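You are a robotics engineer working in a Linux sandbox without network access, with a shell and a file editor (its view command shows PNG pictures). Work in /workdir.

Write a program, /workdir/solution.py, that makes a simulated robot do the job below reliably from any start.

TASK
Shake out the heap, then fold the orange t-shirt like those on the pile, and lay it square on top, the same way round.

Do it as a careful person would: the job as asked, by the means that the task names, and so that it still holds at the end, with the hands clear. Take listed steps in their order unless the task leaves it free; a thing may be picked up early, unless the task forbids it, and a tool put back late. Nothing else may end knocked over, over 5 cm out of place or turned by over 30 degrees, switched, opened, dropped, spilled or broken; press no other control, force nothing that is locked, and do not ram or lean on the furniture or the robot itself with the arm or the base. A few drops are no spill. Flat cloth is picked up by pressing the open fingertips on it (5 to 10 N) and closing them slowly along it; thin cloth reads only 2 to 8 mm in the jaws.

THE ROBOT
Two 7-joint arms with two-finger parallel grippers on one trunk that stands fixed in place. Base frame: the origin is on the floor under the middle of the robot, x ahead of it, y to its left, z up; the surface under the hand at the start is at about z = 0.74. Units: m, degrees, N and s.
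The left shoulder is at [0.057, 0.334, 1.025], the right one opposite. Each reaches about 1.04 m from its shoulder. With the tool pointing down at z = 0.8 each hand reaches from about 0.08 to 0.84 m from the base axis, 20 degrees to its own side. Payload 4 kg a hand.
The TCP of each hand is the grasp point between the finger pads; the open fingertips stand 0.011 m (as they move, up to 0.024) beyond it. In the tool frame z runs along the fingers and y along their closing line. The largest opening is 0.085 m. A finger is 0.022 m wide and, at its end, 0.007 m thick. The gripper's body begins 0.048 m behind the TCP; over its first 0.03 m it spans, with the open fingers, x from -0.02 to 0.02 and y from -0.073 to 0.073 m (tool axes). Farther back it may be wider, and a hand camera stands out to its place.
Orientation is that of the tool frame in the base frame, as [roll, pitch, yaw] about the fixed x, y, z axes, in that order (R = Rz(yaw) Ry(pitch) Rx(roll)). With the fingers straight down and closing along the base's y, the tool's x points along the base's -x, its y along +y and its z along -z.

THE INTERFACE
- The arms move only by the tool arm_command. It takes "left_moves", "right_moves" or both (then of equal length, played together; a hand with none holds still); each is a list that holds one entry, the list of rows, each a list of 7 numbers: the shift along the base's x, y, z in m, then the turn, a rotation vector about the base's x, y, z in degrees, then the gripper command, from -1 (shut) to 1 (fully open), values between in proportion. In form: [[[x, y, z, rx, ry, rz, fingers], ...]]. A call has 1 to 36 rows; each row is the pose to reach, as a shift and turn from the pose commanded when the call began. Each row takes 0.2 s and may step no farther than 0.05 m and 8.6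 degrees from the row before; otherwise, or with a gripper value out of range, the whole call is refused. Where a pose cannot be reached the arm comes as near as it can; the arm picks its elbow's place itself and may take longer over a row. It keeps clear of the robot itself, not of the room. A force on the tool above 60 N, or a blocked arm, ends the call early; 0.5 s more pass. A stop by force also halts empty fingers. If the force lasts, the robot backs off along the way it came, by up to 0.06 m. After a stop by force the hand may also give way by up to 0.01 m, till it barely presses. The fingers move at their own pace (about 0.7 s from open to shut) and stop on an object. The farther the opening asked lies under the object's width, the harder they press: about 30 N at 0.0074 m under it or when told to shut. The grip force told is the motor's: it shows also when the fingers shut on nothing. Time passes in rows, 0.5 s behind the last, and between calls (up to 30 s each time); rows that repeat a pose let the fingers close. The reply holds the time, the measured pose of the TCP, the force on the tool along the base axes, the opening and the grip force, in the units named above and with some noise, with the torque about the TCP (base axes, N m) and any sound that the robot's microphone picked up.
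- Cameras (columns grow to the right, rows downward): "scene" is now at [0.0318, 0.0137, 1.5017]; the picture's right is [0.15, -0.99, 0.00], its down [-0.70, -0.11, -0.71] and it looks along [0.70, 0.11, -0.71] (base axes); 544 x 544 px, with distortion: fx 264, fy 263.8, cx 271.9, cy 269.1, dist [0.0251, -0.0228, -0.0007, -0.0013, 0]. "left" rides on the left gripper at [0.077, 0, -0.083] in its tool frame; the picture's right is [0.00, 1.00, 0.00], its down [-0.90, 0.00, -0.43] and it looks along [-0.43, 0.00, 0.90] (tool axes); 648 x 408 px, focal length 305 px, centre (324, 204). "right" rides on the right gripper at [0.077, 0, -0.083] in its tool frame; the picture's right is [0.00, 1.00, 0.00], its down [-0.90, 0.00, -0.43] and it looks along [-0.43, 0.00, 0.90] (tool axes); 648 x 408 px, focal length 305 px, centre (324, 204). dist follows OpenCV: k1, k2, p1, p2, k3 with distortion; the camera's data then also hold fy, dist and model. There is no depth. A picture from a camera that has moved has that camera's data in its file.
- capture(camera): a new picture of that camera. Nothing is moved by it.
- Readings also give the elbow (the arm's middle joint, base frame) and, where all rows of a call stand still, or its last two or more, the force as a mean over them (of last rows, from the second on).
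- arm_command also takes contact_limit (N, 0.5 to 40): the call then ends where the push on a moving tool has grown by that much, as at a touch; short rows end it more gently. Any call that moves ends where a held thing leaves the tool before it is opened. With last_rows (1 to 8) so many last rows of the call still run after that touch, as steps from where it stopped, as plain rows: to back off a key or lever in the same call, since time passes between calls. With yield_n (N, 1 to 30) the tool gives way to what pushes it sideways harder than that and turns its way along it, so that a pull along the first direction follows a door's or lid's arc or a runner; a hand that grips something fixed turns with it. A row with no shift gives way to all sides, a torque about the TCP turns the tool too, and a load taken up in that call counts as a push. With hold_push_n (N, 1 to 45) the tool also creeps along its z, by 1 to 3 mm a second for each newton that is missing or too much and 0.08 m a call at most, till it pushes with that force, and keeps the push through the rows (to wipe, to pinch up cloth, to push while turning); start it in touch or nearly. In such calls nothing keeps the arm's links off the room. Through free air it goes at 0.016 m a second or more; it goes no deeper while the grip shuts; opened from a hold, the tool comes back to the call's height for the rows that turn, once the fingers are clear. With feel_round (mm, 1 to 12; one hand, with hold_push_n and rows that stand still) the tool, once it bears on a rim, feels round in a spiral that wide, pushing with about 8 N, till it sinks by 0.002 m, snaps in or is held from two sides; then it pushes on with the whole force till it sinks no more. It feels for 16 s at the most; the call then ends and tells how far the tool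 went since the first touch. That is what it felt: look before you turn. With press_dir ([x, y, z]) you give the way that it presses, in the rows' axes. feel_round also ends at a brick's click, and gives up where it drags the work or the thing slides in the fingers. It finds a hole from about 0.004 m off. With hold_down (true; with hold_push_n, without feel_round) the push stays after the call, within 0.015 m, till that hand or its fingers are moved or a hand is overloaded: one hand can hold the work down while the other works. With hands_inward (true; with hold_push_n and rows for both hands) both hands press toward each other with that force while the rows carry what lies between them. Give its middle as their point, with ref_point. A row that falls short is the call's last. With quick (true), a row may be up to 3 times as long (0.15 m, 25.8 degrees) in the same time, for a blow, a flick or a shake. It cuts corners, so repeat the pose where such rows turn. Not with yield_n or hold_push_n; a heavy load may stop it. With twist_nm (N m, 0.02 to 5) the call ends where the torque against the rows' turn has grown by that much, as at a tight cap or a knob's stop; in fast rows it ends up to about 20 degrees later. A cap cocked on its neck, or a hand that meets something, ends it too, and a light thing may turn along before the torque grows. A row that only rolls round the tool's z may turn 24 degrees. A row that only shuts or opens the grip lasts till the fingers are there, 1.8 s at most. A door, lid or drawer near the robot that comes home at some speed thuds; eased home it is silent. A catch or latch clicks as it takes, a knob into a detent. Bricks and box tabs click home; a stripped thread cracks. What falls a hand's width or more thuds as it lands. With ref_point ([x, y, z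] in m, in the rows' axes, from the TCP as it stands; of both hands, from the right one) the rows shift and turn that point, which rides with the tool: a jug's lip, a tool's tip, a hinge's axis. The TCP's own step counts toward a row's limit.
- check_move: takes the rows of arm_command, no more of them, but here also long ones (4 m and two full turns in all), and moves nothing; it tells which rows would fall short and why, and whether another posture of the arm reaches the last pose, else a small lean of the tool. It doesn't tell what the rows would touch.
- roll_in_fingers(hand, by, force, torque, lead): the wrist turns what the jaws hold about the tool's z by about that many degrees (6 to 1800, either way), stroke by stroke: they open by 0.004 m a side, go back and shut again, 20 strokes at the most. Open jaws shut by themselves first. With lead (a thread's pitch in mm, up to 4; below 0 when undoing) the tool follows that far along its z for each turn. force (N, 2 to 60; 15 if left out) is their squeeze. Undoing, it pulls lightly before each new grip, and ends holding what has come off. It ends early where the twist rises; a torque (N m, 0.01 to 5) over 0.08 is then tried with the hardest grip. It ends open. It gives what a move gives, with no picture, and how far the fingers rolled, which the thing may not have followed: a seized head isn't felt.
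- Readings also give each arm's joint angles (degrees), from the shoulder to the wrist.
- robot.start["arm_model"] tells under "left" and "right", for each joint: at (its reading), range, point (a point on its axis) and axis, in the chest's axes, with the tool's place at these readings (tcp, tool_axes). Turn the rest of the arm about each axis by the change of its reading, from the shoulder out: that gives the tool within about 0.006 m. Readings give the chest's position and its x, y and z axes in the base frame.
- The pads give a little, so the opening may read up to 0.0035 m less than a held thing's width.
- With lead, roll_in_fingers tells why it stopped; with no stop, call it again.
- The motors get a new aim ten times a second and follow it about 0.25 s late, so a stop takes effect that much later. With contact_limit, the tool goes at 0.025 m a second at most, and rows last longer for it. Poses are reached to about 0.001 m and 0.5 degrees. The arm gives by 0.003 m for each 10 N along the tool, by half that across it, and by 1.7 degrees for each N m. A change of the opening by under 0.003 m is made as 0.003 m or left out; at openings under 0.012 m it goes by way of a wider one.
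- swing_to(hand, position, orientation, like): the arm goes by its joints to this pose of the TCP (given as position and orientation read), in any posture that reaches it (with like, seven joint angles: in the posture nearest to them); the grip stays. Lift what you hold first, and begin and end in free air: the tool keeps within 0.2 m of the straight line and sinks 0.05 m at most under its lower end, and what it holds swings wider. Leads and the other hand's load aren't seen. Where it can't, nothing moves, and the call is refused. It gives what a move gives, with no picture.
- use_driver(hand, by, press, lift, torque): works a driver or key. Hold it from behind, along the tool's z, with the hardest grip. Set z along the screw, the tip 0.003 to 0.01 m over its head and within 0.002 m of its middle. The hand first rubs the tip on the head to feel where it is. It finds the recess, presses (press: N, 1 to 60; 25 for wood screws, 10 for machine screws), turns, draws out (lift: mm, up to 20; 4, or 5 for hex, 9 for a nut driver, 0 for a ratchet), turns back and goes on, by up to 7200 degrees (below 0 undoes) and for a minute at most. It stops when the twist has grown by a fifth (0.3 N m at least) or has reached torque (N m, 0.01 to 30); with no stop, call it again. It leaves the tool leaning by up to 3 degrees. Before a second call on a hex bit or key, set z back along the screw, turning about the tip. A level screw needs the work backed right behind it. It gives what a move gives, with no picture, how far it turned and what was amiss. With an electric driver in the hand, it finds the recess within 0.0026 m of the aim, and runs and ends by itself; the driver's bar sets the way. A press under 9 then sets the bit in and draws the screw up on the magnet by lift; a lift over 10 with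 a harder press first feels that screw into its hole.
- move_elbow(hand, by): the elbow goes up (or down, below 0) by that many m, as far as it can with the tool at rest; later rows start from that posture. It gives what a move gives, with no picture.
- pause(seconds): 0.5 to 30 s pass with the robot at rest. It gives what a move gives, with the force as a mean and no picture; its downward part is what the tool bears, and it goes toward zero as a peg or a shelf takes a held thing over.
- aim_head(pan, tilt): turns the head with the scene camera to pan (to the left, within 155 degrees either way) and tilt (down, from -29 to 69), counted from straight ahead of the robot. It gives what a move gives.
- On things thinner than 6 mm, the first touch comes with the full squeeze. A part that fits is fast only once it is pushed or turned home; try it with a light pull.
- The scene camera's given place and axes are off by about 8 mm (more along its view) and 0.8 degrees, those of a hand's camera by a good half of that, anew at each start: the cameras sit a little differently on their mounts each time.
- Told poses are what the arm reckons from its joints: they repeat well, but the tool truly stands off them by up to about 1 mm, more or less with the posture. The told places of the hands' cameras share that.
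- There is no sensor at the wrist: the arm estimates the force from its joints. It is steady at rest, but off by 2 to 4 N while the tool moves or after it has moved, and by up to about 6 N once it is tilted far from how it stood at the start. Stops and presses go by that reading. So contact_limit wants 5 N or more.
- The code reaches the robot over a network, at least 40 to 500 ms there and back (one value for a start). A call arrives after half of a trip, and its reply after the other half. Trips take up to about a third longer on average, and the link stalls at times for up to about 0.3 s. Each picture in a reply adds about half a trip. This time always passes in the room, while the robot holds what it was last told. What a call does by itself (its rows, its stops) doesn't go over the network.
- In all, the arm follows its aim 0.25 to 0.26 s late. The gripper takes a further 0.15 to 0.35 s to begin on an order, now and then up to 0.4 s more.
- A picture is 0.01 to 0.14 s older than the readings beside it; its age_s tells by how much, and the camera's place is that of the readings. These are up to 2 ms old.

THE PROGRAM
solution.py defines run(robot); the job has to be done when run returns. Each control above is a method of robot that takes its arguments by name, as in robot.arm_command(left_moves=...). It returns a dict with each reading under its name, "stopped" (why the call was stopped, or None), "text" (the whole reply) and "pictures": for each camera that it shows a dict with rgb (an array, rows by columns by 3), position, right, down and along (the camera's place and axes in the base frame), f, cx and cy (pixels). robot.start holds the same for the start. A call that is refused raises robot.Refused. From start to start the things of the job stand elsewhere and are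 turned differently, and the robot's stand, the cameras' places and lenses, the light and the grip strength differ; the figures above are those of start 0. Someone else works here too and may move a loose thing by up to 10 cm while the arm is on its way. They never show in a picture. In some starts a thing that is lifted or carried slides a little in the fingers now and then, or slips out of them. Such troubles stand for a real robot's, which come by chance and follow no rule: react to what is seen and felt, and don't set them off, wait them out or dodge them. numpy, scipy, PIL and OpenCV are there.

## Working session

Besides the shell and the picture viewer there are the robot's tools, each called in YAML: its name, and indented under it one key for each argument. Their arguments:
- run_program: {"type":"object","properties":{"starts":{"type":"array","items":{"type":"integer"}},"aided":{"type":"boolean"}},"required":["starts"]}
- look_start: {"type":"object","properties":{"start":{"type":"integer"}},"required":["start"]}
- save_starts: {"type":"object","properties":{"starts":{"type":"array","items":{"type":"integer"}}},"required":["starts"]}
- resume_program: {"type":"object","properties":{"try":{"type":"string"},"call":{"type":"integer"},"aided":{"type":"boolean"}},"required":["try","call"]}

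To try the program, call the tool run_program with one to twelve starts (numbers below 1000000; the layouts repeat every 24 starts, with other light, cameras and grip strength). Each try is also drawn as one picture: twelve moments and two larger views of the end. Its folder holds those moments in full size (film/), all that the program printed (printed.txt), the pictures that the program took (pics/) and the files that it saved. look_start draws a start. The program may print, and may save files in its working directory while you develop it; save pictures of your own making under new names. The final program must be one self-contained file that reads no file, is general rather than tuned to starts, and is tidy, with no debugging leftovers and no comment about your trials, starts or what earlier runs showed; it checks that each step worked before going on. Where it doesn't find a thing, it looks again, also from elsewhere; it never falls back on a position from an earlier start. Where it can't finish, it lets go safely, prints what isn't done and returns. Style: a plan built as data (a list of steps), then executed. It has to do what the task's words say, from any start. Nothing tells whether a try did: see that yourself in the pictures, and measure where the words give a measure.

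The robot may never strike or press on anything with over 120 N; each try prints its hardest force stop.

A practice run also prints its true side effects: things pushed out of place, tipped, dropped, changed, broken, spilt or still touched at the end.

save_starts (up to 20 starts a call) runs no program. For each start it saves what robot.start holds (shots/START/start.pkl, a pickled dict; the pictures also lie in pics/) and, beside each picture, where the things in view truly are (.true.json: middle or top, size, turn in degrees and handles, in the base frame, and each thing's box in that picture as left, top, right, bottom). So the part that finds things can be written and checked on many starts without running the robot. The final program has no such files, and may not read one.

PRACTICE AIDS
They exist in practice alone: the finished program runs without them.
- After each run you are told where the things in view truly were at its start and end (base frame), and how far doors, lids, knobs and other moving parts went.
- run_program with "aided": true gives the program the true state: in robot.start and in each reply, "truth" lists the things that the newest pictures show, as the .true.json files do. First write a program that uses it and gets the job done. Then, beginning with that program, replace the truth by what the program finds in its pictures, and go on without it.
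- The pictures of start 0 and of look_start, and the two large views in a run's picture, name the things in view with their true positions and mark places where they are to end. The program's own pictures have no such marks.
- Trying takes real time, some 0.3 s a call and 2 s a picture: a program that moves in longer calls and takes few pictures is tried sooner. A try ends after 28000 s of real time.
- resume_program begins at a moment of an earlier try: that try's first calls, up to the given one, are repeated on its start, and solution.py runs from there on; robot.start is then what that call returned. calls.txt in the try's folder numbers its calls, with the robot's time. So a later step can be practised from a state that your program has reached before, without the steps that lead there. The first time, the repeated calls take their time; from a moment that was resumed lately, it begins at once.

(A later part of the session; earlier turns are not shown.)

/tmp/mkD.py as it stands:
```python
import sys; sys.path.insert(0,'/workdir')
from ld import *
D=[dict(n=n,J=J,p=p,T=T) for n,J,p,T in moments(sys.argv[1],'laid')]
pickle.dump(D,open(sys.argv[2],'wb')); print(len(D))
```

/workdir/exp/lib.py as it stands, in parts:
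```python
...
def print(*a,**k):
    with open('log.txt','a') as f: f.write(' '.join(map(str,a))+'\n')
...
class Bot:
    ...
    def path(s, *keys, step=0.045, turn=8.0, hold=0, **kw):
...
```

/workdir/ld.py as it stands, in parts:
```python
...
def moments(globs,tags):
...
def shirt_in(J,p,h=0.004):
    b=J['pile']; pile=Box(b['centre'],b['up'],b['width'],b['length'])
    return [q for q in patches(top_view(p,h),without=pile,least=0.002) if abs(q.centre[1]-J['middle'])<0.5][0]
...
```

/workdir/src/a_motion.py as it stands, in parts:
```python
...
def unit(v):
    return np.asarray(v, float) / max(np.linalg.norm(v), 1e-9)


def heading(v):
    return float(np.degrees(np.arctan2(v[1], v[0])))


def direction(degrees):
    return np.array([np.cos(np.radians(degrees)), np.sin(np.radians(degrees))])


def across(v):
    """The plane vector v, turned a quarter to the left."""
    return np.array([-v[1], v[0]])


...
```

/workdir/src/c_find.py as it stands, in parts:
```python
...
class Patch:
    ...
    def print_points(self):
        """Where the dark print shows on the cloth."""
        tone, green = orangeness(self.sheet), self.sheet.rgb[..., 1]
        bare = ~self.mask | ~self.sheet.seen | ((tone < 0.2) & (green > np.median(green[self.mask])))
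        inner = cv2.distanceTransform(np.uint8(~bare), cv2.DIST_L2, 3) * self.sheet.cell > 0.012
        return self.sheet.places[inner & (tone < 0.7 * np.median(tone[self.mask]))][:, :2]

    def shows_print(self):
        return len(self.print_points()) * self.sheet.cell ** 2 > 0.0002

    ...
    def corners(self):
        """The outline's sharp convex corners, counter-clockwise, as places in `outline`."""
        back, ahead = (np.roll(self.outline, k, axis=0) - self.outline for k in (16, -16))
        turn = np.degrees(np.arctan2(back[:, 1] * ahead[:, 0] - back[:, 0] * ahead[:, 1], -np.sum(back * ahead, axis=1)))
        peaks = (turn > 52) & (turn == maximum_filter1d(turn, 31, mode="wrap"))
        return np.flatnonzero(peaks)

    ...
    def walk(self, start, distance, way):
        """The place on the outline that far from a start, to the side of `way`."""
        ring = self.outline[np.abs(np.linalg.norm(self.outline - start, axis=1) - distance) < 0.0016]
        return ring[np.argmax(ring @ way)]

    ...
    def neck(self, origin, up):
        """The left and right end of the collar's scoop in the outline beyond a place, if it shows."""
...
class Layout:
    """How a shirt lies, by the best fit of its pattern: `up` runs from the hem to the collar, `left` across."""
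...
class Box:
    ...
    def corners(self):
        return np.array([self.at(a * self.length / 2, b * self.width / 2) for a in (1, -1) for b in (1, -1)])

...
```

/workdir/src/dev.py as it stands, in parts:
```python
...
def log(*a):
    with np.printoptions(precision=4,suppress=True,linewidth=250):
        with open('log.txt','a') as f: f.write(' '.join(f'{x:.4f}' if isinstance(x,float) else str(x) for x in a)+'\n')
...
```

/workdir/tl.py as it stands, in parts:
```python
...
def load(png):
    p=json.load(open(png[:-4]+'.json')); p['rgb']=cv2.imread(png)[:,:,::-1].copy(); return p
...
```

View /workdir/view/a.png

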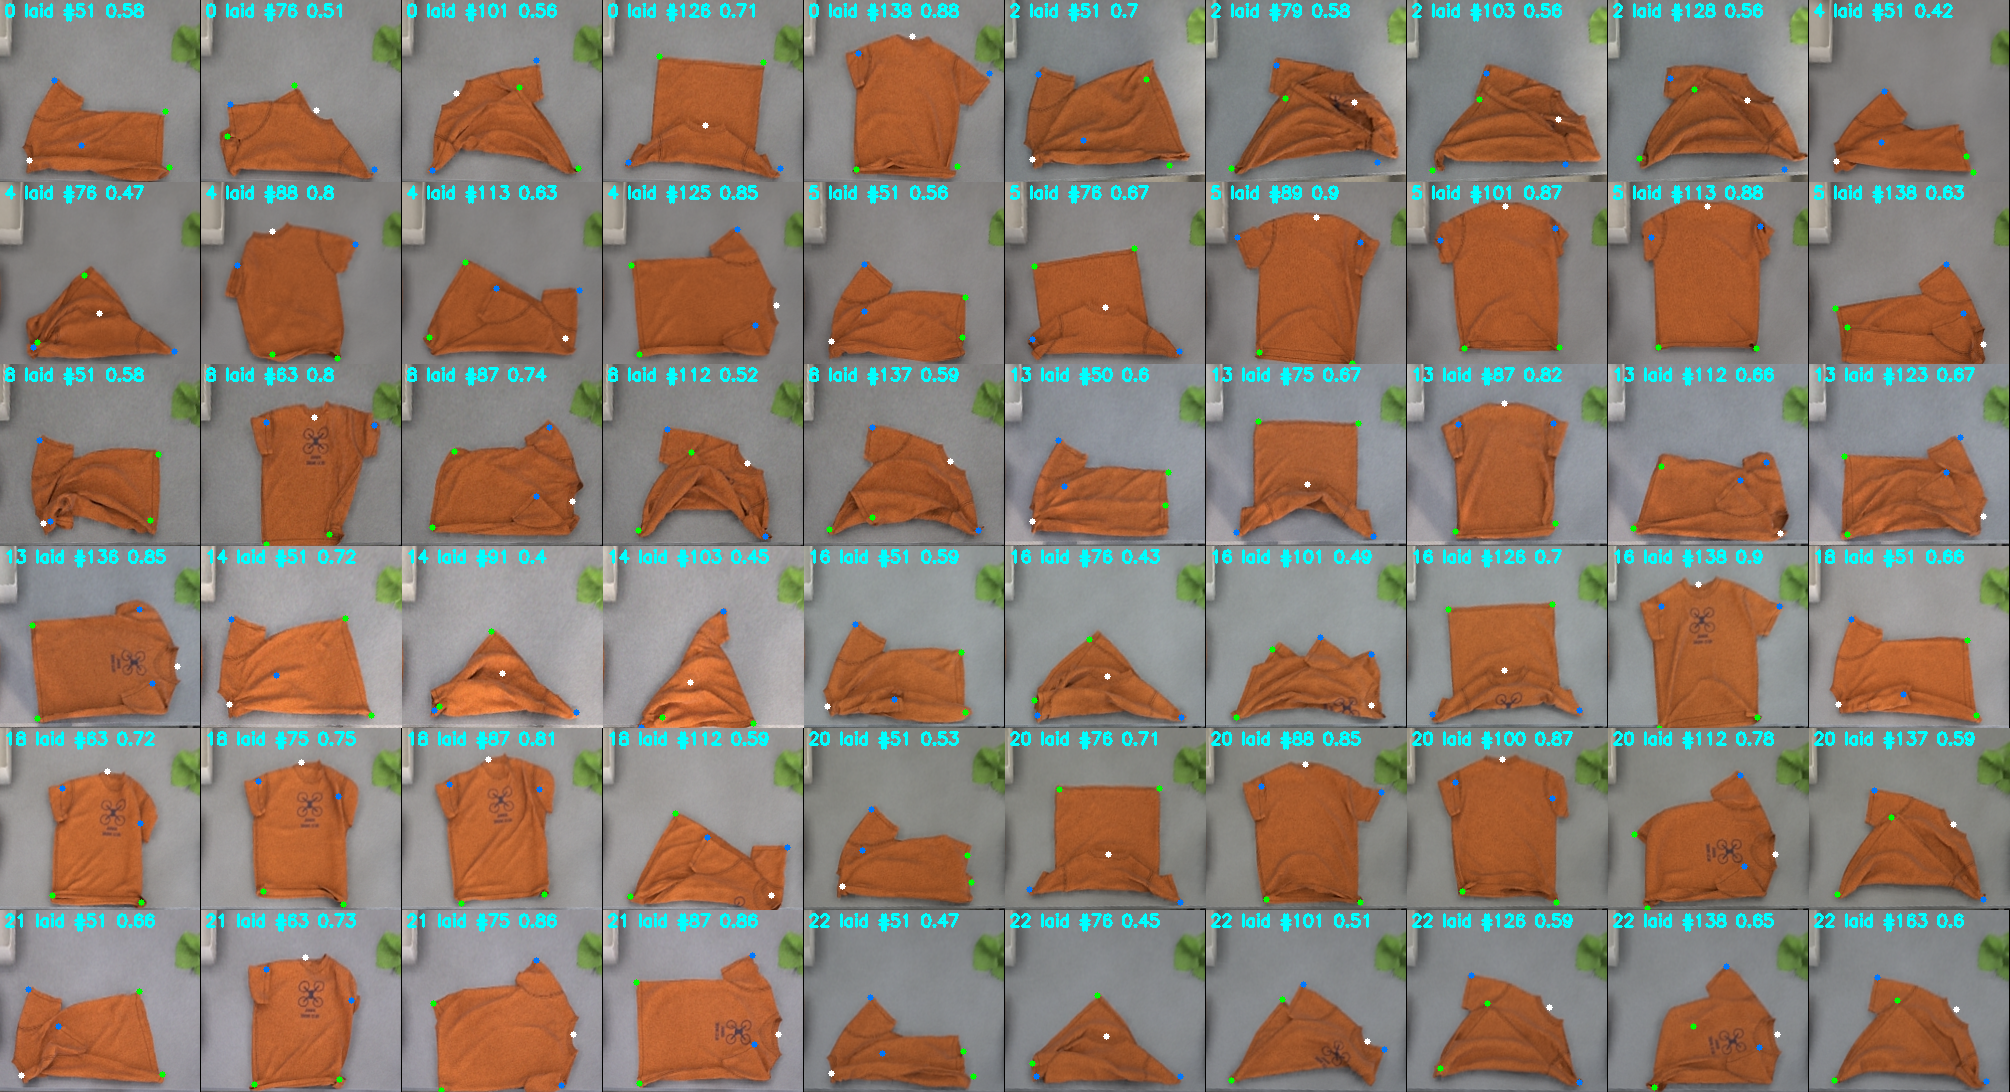

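```bash
cd /workdir; python vw.py '017_start13,017_start16,017_start21' fold1,fold2,pulled,fold3,over:r,done:p,close4:p 7 0.0023; for s in 13 16 21; do grep -E '^(second|strip|half|packet|pile)' runs/017_start$s/log.txt | cut -c1-220; done; for s in 2 8 14; do grep -B4 'slipped' runs/017_start$s/log.txt | cut -c1-230; done
```

```text
pile [0.5047 0.1891] -6.0228 0.1995 0.2259 front 0.3400 1373
second [ 0.374  -0.2515] -0.0000 0.0010 [array([ 0.64, -0.04]), array([ 0.6947, -0.344 ])] [np.float64(0.266), np.float64(0.32066666666666677)] collar 0.0920 False
strip [ 0.4853 -0.2476] -90.3475 0.1994 0.4612 0.0020 0.0101
half [np.float64(0.4595158077118634), np.float64(0.4520220097623505)] [np.float64(0.2070401682983119), np.float64(0.19458426588022187)] -0.0252 [np.float64(0.20328785650281836), np.float64(0.2082499609713955)]
packet [ 0.4906 -0.1001] -92.6313 0.2164 0.2237 0.0122 pile [0.5046 0.1892] -6.0899 0.1995 0.2258
pile [0.4712 0.1598] 3.2360 0.2023 0.2319 front 0.2380 840
second [ 0.276  -0.2835] -0.0000 0.0015 [array([ 0.542, -0.068]), array([ 0.6207, -0.392 ])] [np.float64(0.266), np.float64(0.3446666666666668)] collar 0.0890 False
strip [ 0.3852 -0.2687] -90.6262 0.1999 0.4696 0.0025 0.0180
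half [np.float64(0.4700156469782458), np.float64(0.45900537565520694)] [np.float64(0.2386524539493558), np.float64(0.23490406443249395)] 0.0108 [np.float64(0.21814145221981487), np.float64(0.21087957041363783)]
packet [ 0.3944 -0.1385] -91.7793 0.2097 0.2263 0.0185 pile [0.4712 0.1599] 3.2398 0.2023 0.2318
pile [0.5576 0.3261] 5.2774 0.1999 0.2299 front 0.3360 1207
second [ 0.352  -0.1166] -0.0000 0.0006 [array([0.638, 0.088]), array([ 0.682, -0.23 ])] [np.float64(0.28600000000000003), np.float64(0.33000000000000007)] collar 0.0830 False
strip [ 0.4582 -0.11  ] -90.6833 0.1883 0.4704 0.0025 0.0143
half [np.float64(0.47503777489857346), np.float64(0.46055073069967306)] [np.float64(0.2184765669644424), np.float64(0.20759308738085488)] -0.0130 [np.float64(0.2195960351067797), np.float64(0.2159924704914668)]
packet [ 0.4539 -0.1138] -94.2752 0.1953 0.2293 0.0087 pile [0.5576 0.326 ] 5.2325 0.1998 0.2298
   seam 0.0061 0.4751 0.1709 -30.9638 0.1748
tips -90 [(array([0.2935, 0.0095]), array([-0.8464, -0.5326])), (array([ 0.6236, -0.2519]), array([0.6301, 0.7765]))] 0.4211
[ 1528s clk 196.9] down l:[0.292, 0.009, 0.764] F[-0.9, 0.1, 5.1] g0.0408 r:[0.624, -0.252, 0.763] F[-3.9, -0.7, 1.1] g0.0404 
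[ 1546s clk 198.4] closed l:[0.293, 0.008, 0.766] F[-1.1, -1.4, 4.5] g0.0100 r:[0.624, -0.252, 0.764] F[-3.2, 0.4, -1.0] g0.0300 
[ 1607s clk 202.8] SETBACK #82 the cloth slipped out of the fingers l:[0.562, 0.002, 1.335] F[-0.4, -1.2, -1.7] g0.0044 r:[0.56, -0.422, 1.337] F[-3.7, 0.3, 0.1] g0.0000 
   seam 0.0077 0.4644 0.1242 0.7639 0.1746
[ 1222s clk 145.5] == #63 fold_first_side l:[0.501, 0.451, 1.03] F[-0.6, -1.7, 1.4] g0.0852 r:[0.5, -0.451, 1.03] F[0.5, 0.0, 0.4] g0.0849 
[ 1238s clk 150.0] down l:[0.304, -0.023, 0.765] F[-0.8, 0.5, 9.2] g0.0357 r:[0.733, -0.022, 0.767] F[-1.3, -1.6, 5.2] g0.0357 
[ 1264s clk 151.5] closed l:[0.304, -0.024, 0.766] F[-0.5, -0.5, 10.0] g0.0060 r:[0.733, -0.023, 0.768] F[-0.1, -3.2, 3.4] g0.0045 
[ 1287s clk 153.1] SETBACK #66 the cloth slipped out of the fingers l:[0.316, 0.003, 0.885] F[0.0, 0.2, 0.3] g0.0000 r:[0.738, -0.061, 0.884] F[0.6, -1.6, 1.2] g0.0039 stopped in row 4 (left hand): the held thing left the tool; 
    T {'corners': [[0.416, -0.155, 0.754], [0.562, -0.513, 0.988], [0.679, -0.306, 0.748], [0.576, -0.102, 0.742]], 'top_z': 0.995, 'own_corners': [[0.672, -0.301, 0.742], [0.536, -0.141, 0.742], [0.53, -0.121, 0.754], [0.559, -0.
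tip left [ 0.564 -0.104] [0.0354 0.9994] [ 0.573  -0.1045] [0.5006 0.8657]
[ 1193s clk 157.8] down l:[0.567, -0.116, 0.764] F[0.7, 1.6, 3.4] g0.0409 r:[0.55, -0.5, 1.005] F[-0.4, 1.9, -2.1] g0.0041 
[ 1215s clk 159.2] closed l:[0.567, -0.116, 0.765] F[0.2, 1.1, 2.1] g0.0313 r:[0.55, -0.5, 1.005] F[-0.4, 1.8, -2.1] g0.0041 
[ 1276s clk 163.7] SETBACK #70 the cloth slipped out of the fingers l:[0.596, -0.012, 1.356] F[-0.5, 0.5, -2.3] g0.0000 r:[0.592, -0.399, 1.36] F[1.9, -0.6, -2.6] g0.0041 
--
[ 2501s clk 254.8] down l:[0.286, -0.006, 0.764] F[0.7, 0.0, 5.4] g0.0400 r:[0.308, -0.364, 0.765] F[-0.5, -0.8, 7.2] g0.0412 
[ 2618s clk 257.0] closed l:[0.286, -0.004, 0.764] F[0.0, 0.5, -1.2] g0.0017 r:[0.308, -0.364, 0.767] F[1.8, 0.7, 6.3] g0.0035 
[ 2872s clk 265.0] #108 pic28 hang l:[0.596, -0.021, 1.3] F[0.9, 0.4, -1.5] g0.0009 r:[0.595, -0.392, 1.302] F[0.7, -1.5, -1.3] g0.0035 
    T {'corners': [[0.596, -0.402, 1.279], [0.627, -0.376, 1.267], [0.639, -0.032, 1.219], [0.608, -0.023, 1.274]], 'top_z': 1.299, 'own_corners': [[0.6, -0.397, 1.273], [0.592, -0.283, 1.012], [0.614, -0.025, 1.258], [0.617, -0.3
[ 2932s clk 267.3] SETBACK #109 the cloth slipped out of the fingers l:[0.811, -0.018, 1.242] F[-0.9, 1.1, -0.3] g0.0000 r:[0.809, -0.392, 1.246] F[2.0, -2.5, -3.4] g0.0032 stopped in row 7 (left hand): the held thing left the too
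```

View /workdir/view/a.png

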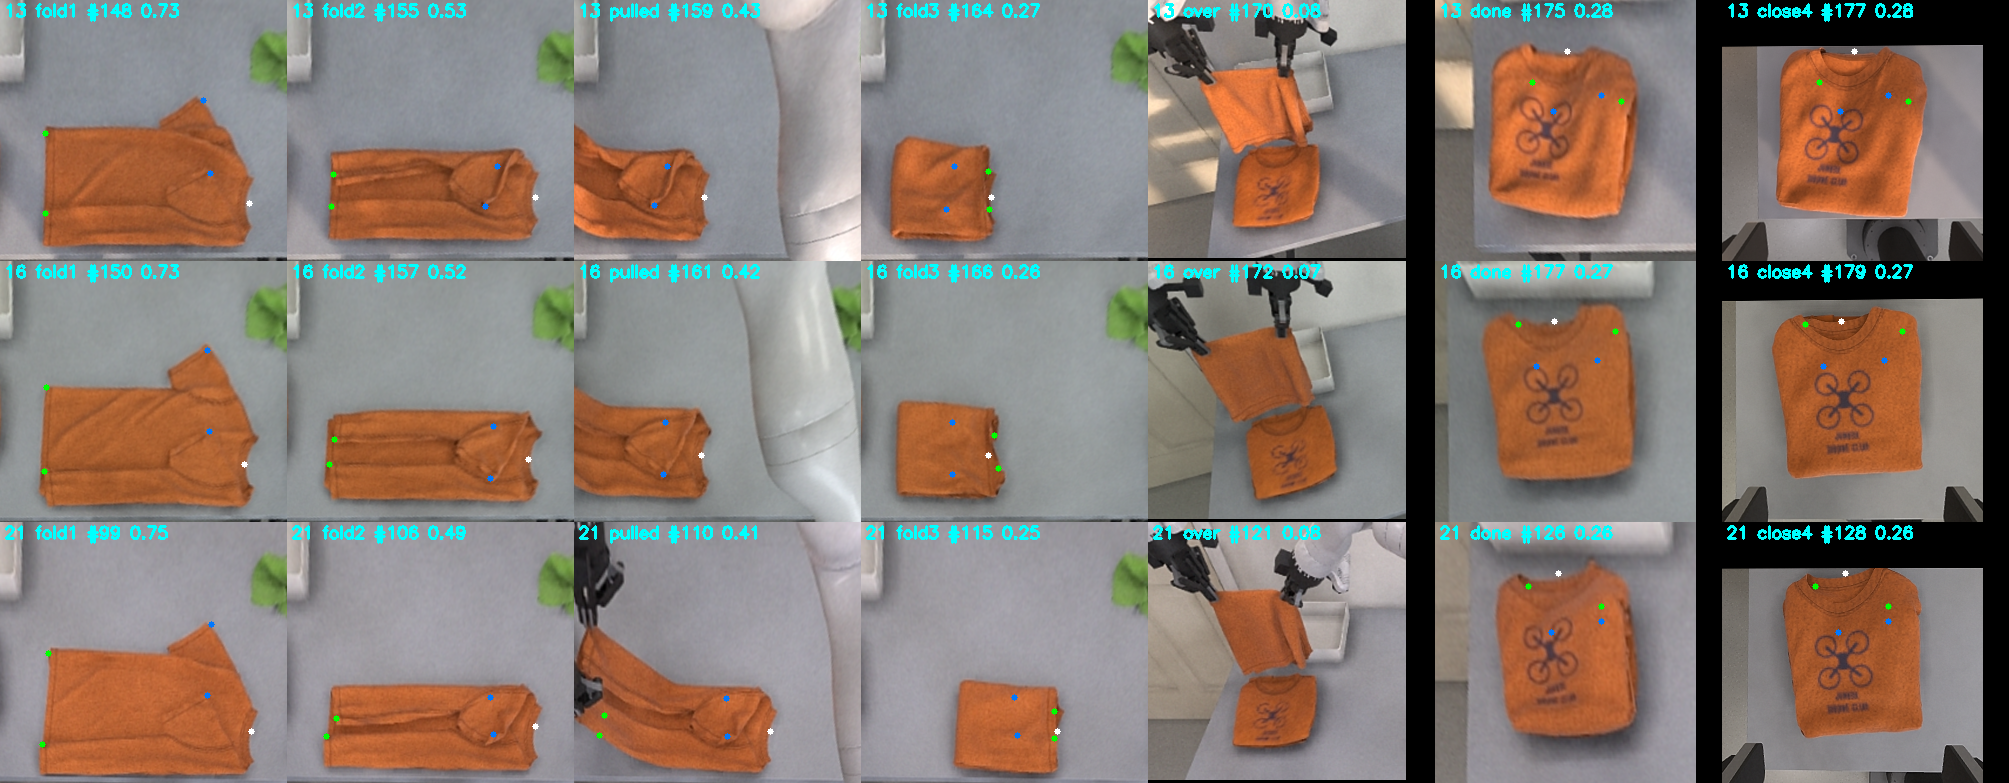

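```bash
cd /workdir; python vw.py '017_start4,017_start13,017_start20,017_start21,017_start22' hang:r,laid 12 0.004; cp view/a.png view/b.png; python vw.py '017_*' trail 10 0.0033; python - <<'Q'
from ld import *
for n,J,p,T in moments('016_*,017_*','laid'):
    if int(n.split('#')[1])<53:
        c=np.array(T['own_corners']); print(n,'far hem',c[:2,0].argmax(),'far sleeve',2+c[2:,0].argmax(),end=' | ')
Q
```

```text
016.0#50 far hem 1 far sleeve 3 | 016.2#50 far hem 1 far sleeve 3 | 016.4#50 far hem 1 far sleeve 3 | 016.5#50 far hem 1 far sleeve 3 | 016.7#49 far hem 1 far sleeve 3 | 016.8#50 far hem 1 far sleeve 3 | 016.13#49 far hem 1 far sleeve 3 | 016.15#50 far hem 1 far sleeve 3 | 016.16#50 far hem 1 far sleeve 3 | 016.21#50 far hem 1 far sleeve 3 | 016.22#50 far hem 1 far sleeve 3 | 016.23#49 far hem 1 far sleeve 2 | 017.0#51 far hem 0 far sleeve 3 | 017.2#51 far hem 0 far sleeve 3 | 017.4#51 far hem 0 far sleeve 3 | 017.5#51 far hem 0 far sleeve 3 | 017.8#51 far hem 0 far sleeve 3 | 017.13#50 far hem 0 far sleeve 3 | 017.14#51 far hem 0 far sleeve 3 | 017.16#51 far hem 0 far sleeve 3 | 017.18#51 far hem 0 far sleeve 3 | 017.20#51 far hem 0 far sleeve 3 | 017.21#51 far hem 0 far sleeve 3 | 017.22#51 far hem 0 far sleeve 3 | 
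```

View /workdir/view/b.png

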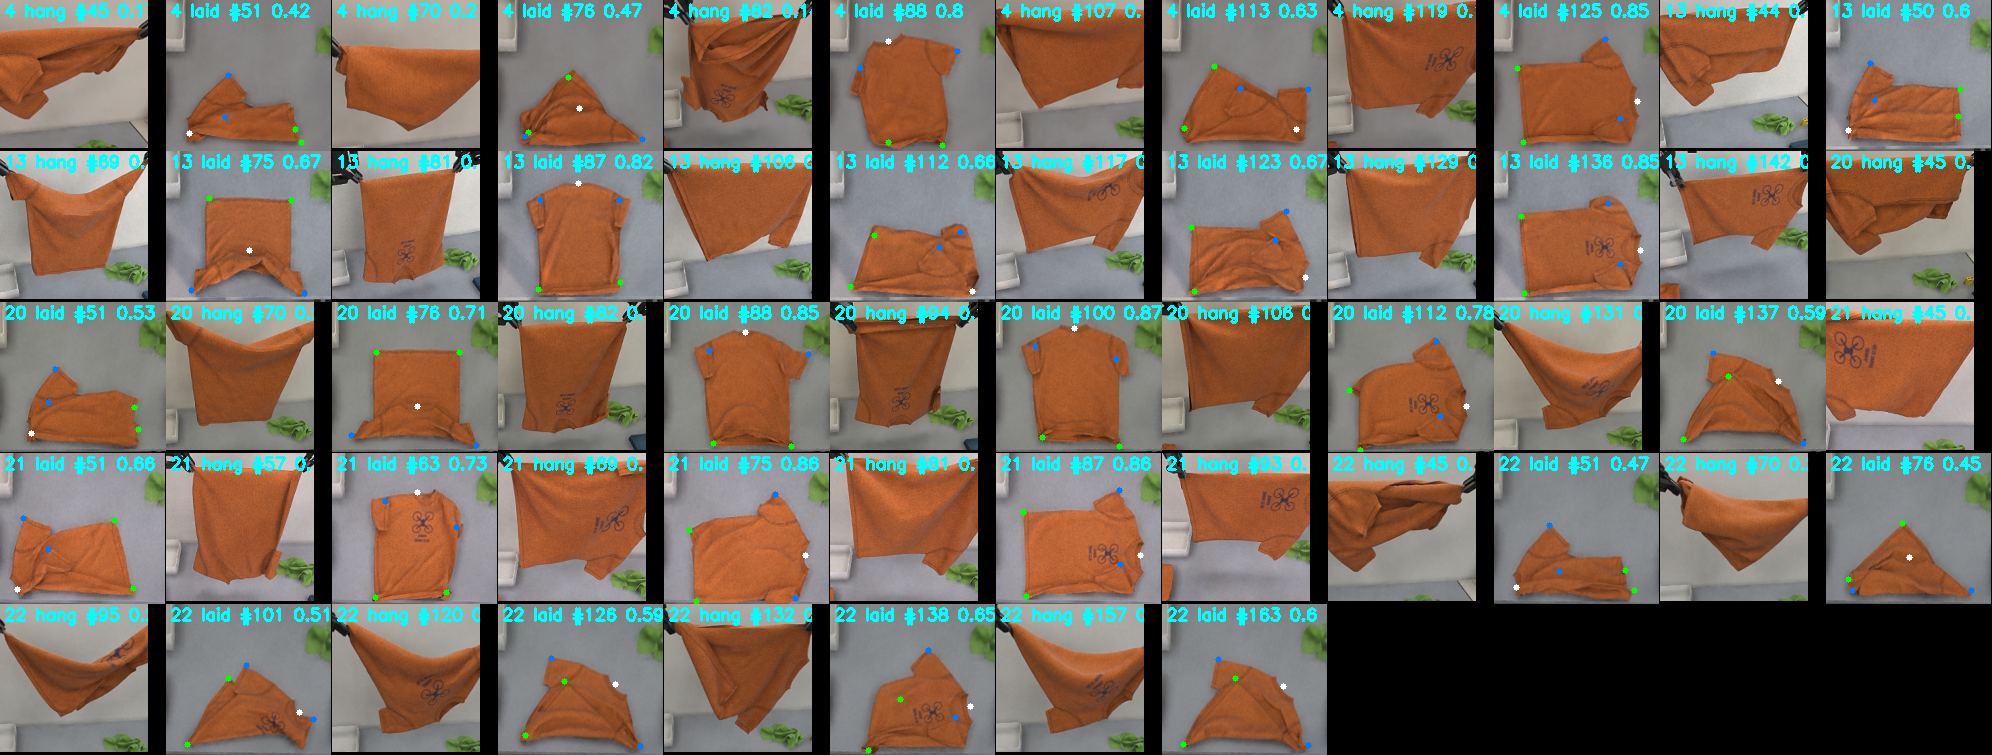

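View /workdir/view/a.png

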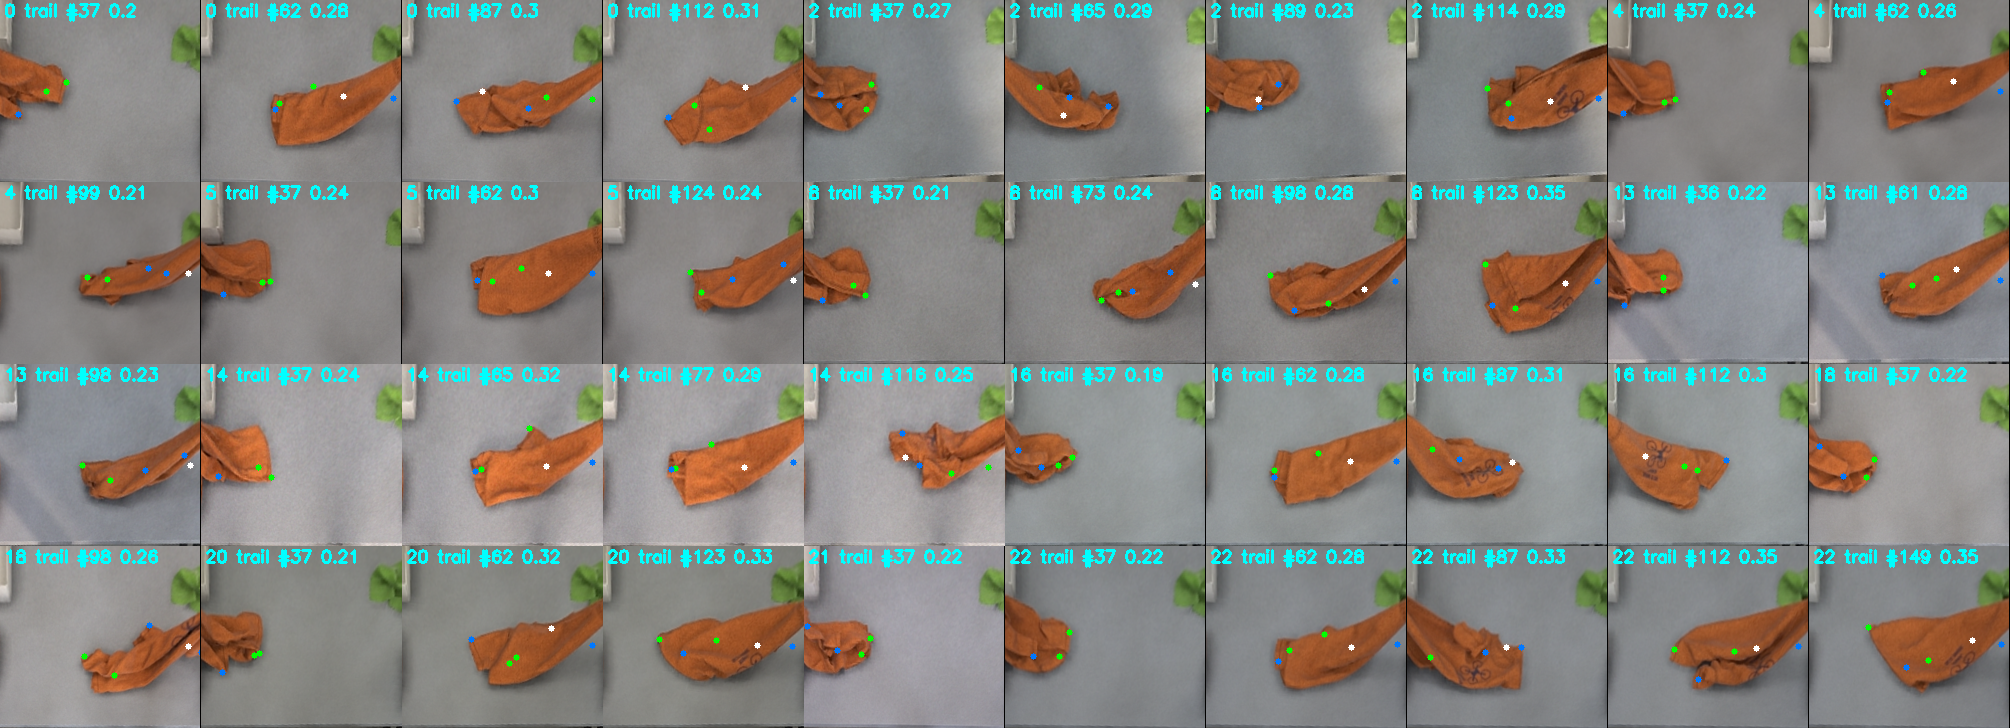

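```bash
cd /workdir; python - <<'Q'
import glob,re,numpy as np
for d in sorted(glob.glob('runs/01[467]_*')):
    L=open(d+'/log.txt').read().split('\n'); kind=None
    for i,l in enumerate(L):
        if l.startswith('tips'): kind=l.split()[1]
        if 'fold_first_side' in l: kind='crease'
        if 'retrail' in l or 'shake_out' in l: kind=None
        if ' hang ' in l and kind in('-90','crease','side') and L[i+1].startswith('    T'):
            T=eval(L[i+1][6:]); h=np.array(eval(re.search(r'l:(\[.*?\])',l).group(1))); c=np.array(T['own_corners']); k=c[:2,2].argmin(); s=2+c[2:,2].argmin()
            j=next((j for j in range(i+1,len(L)) if re.search(r' (laid|fold1) ',L[j])),None)
            if j is None: continue
            U=eval(L[j+1][6:]); u=np.array(U['own_corners'])
            print(d[5:],kind,'corner',np.round(c[k]-h,3),'sleeve',np.round(c[s]-h,3),'-> hem vec',np.round(u[k]-u[1-k],3),U['lies_open'])
Q
```

```text
016_start13 -90 corner [-0.013  0.017 -0.275] sleeve [-0.054 -0.181 -0.454] -> hem vec [ 0.246  0.055 -0.008] 0.79
016_start22 -90 corner [-0.017 -0.057 -0.246] sleeve [-0.043 -0.363 -0.349] -> hem vec [ 0.157 -0.033  0.006] 0.58
016_start23 -90 corner [-0.045 -0.055 -0.207] sleeve [-0.009 -0.15  -0.444] -> hem vec [0.082 0.002 0.   ] 0.73
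016_start23 -90 corner [ 0.008 -0.018 -0.305] sleeve [-0.063 -0.196 -0.465] -> hem vec [ 0.201  0.033 -0.013] 0.74
017_start13 -90 corner [-0.009 -0.016 -0.279] sleeve [-0.023 -0.394 -0.338] -> hem vec [ 0.259  0.011 -0.004] 0.67
017_start13 -90 corner [ 0.009 -0.004 -0.329] sleeve [-0.032 -0.359 -0.431] -> hem vec [ 0.307  0.015 -0.012] 0.85
017_start13 crease corner [ 0.    -0.005 -0.267] sleeve [-0.022 -0.358 -0.364] -> hem vec [ 0.185  0.    -0.005] 0.73
017_start16 crease corner [-0.02  -0.004 -0.276] sleeve [-0.009 -0.369 -0.373] -> hem vec [ 0.193 -0.005 -0.012] 0.73
017_start20 -90 corner [-0.046  0.024 -0.315] sleeve [ 0.003 -0.335 -0.424] -> hem vec [ 0.242  0.043 -0.013] 0.78
017_start21 -90 corner [-0.031 -0.003 -0.319] sleeve [ 0.013 -0.35  -0.427] -> hem vec [0.284 0.027 0.012] 0.86
017_start21 -90 corner [ 0.    -0.007 -0.339] sleeve [-0.01  -0.374 -0.429] -> hem vec [ 0.336  0.01  -0.002] 0.86
017_start21 crease corner [ 0.001 -0.005 -0.282] sleeve [-0.027 -0.37  -0.36 ] -> hem vec [ 0.209 -0.013 -0.011] 0.75
017_start22 -90 corner [-0.007 -0.205 -0.175] sleeve [-0.011 -0.295 -0.405] -> hem vec [ 0.203 -0.128 -0.034] 0.65
017_start4 -90 corner [-0.001  0.012 -0.317] sleeve [-0.019 -0.325 -0.431] -> hem vec [ 0.296  0.025 -0.013] 0.85
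```

```bash
cd /workdir; python /tmp/mkD.py '017_*' /tmp/D17.pkl; cat > /tmp/v8.py <<'Q'
import sys; sys.path.insert(0,'/workdir')
import ld
from ld import *
ld.log=lambda *a:None
D=sum([pickle.load(open(f,'rb')) for f in ('/tmp/D.pkl','/tmp/D16.pkl','/tmp/D17.pkl')],[])
for d in D:
    T=d['T']; H=np.array(T['own_corners'][:2])[:,:2]; N=np.array(T['neck'][:2]); ta=heading(N-H.mean(0))
    s=shirt_in(d['J'],d['p'])
    if s.area<0.125 or not s.shows_print() or T['lies_open']<0.72: continue
    L=Layout(s,direction(90*round(ta/90))); c=L.chest
    cs=s.outline[s.corners()]; corner=cs[np.argmax(cs@(L.left-L.up))]
    seam=np.array([s.walk(corner,x,L.up+L.left) for x in np.linspace(0.03,0.18,11)]); up=unit(seam[-1]-seam[0])
    P=s.print_points(); P=P[np.linalg.norm(P-c,axis=1)<0.1]; w,v=np.linalg.eigh(np.cov(P.T)); pu=v[:,1]*np.sign(v[:,1]@L.up)
    nk=s.neck(c,L.up)
    print(f"{d['n']:12s} n{len(P):4d} true{heading(N-c):6.1f} d{np.linalg.norm(N-c):.3f} | err L{(N-c)@L.left:+.3f} seam{(N-c)@across(up):+.3f} print{(N-c)@across(pu):+.3f} mean{(N-P.mean(0))@across(pu):+.3f} neck {'  -  ' if nk is None else f'{(N-np.mean(nk,0))@L.left:+.3f}'} | corner {(corner-c)@across(pu):.3f} {(corner-c)@pu:.3f} dist{np.linalg.norm(corner-c):.3f} seam {(corner-c)@across(up):.3f}")
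Q
python /tmp/v8.py
```

```text
60
011.0#67     n 147 true  72.2 d0.108 | err L+0.000 seam-0.018 print+0.033 mean+0.033 neck +0.001 | corner 0.009 -0.354 dist0.354 seam 0.171
011.1#85     n 137 true  81.5 d0.121 | err L-0.005 seam-0.010 print+0.121 mean+0.120 neck +0.003 | corner -0.306 -0.183 dist0.357 seam 0.188
011.5#96     n 159 true  25.3 d0.063 | err L+0.033 seam+0.029 print+0.041 mean+0.041 neck -0.013 | corner 0.117 -0.345 dist0.364 seam 0.196
011.21#104   n 216 true  74.7 d0.091 | err L-0.015 seam-0.016 print+0.068 mean+0.067 neck +0.016 | corner -0.140 -0.309 dist0.339 seam 0.190
014.0#78     n 202 true -74.8 d0.141 | err L-0.007 seam+0.079 print+0.018 mean+0.019 neck +0.015 | corner 0.205 -0.080 dist0.220 seam 0.147
014.2#79     n 197 true -79.6 d0.138 | err L-0.032 seam-0.137 print-0.035 mean-0.036 neck -0.006 | corner -0.051 -0.314 dist0.318 seam 0.267
014.4#78     n 161 true -79.7 d0.139 | err L-0.033 seam-0.138 print-0.085 mean-0.084 neck -0.001 | corner 0.076 -0.309 dist0.318 seam 0.269
014.12#91    n 144 true  80.8 d0.119 | err L+0.018 seam-0.006 print-0.030 mean-0.030 neck +0.002 | corner 0.212 -0.233 dist0.315 seam 0.160
014.15#78    n 205 true -88.7 d0.135 | err L-0.025 seam+0.050 print-0.002 mean-0.001 neck -0.008 | corner 0.207 -0.077 dist0.221 seam 0.161
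014.15#114   n 229 true -84.2 d0.138 | err L-0.015 seam-0.012 print-0.017 mean-0.017 neck -0.010 | corner 0.181 -0.324 dist0.371 seam 0.168
014.15#118   n 252 true -84.2 d0.138 | err L-0.015 seam-0.012 print-0.002 mean-0.002 neck -0.011 | corner 0.146 -0.342 dist0.371 seam 0.171
014.16#79    n 203 true -78.9 d0.151 | err L-0.034 seam-0.148 print-0.147 mean-0.147 neck +0.004 | corner 0.255 -0.177 dist0.310 seam 0.256
014.18#137   n 166 true  -6.7 d0.112 | err L-0.013 seam-0.037 print+0.032 mean+0.031 neck -0.003 | corner 0.026 -0.318 dist0.319 seam 0.207
014.18#175   n 157 true  -0.5 d0.117 | err L-0.001 seam-0.027 print+0.018 mean+0.018 neck -0.000 | corner 0.080 -0.325 dist0.335 seam 0.198
014.18#213   n 158 true   1.0 d0.112 | err L-0.010 seam-0.013 print+0.018 mean+0.019 neck +0.010 | corner 0.117 -0.314 dist0.335 seam 0.197
014.21#95    n 176 true  58.2 d0.146 | err L-0.005 seam-0.070 print+0.032 mean+0.032 neck -0.005 | corner -0.031 -0.309 dist0.311 seam 0.181
014.22#98    n 214 true  -0.5 d0.124 | err L-0.001 seam-0.006 print+0.017 mean+0.018 neck +0.011 | corner 0.131 -0.323 dist0.348 seam 0.189
014.23#79    n 197 true -80.3 d0.131 | err L-0.019 seam-0.131 print+0.122 mean+0.123 neck -0.001 | corner -0.309 -0.082 dist0.320 seam 0.316
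014.23#113   n 149 true-104.1 d0.152 | err L-0.067 seam-0.051 print-0.012 mean-0.012 neck -0.117 | corner 0.059 -0.347 dist0.352 seam 0.146
014.23#149   n 183 true -98.1 d0.142 | err L-0.035 seam-0.014 print+0.003 mean+0.002 neck -0.004 | corner 0.091 -0.351 dist0.363 seam 0.133
014.23#154   n 186 true -98.5 d0.143 | err L-0.036 seam-0.015 print+0.009 mean+0.009 neck -0.003 | corner 0.073 -0.355 dist0.362 seam 0.132
016.13#126   n 175 true -73.7 d0.121 | err L+0.009 seam-0.019 print-0.053 mean-0.053 neck -0.014 | corner 0.251 -0.175 dist0.306 seam 0.188
017.8#63     n 215 true   2.3 d0.076 | err L+0.003 seam+0.002 print+0.005 mean+0.005 neck -0.007 | corner 0.163 -0.347 dist0.384 seam 0.179
017.13#136   n 291 true -97.0 d0.147 | err L-0.033 seam-0.028 print+0.026 mean+0.026 neck -0.008 | corner 0.021 -0.361 dist0.361 seam 0.150
017.16#138   n 181 true   4.0 d0.113 | err L-0.004 seam+0.000 print+0.032 mean+0.033 neck +0.006 | corner 0.057 -0.388 dist0.392 seam 0.164
017.18#63    n 156 true   8.2 d0.133 | err L+0.033 seam+0.024 print+0.057 mean+0.057 neck   -   | corner 0.108 -0.341 dist0.358 seam 0.192
017.18#75    n 152 true  10.0 d0.138 | err L+0.024 seam+0.015 print+0.076 mean+0.077 neck   -   | corner 0.036 -0.343 dist0.345 seam 0.190
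017.18#87    n 160 true  16.6 d0.137 | err L+0.025 seam+0.025 print+0.076 mean+0.076 neck   -   | corner 0.040 -0.360 dist0.362 seam 0.178
017.20#112   n 198 true -95.2 d0.156 | err L-0.030 seam-0.086 print+0.003 mean+0.004 neck   -   | corner 0.019 -0.312 dist0.312 seam 0.193
017.21#63    n 208 true   8.1 d0.121 | err L+0.017 seam+0.015 print+0.041 mean+0.041 neck +0.008 | corner 0.129 -0.346 dist0.370 seam 0.202
017.21#87    n 260 true -95.2 d0.134 | err L-0.012 seam-0.019 print+0.003 mean+0.003 neck +0.007 | corner 0.128 -0.346 dist0.369 seam 0.182
```

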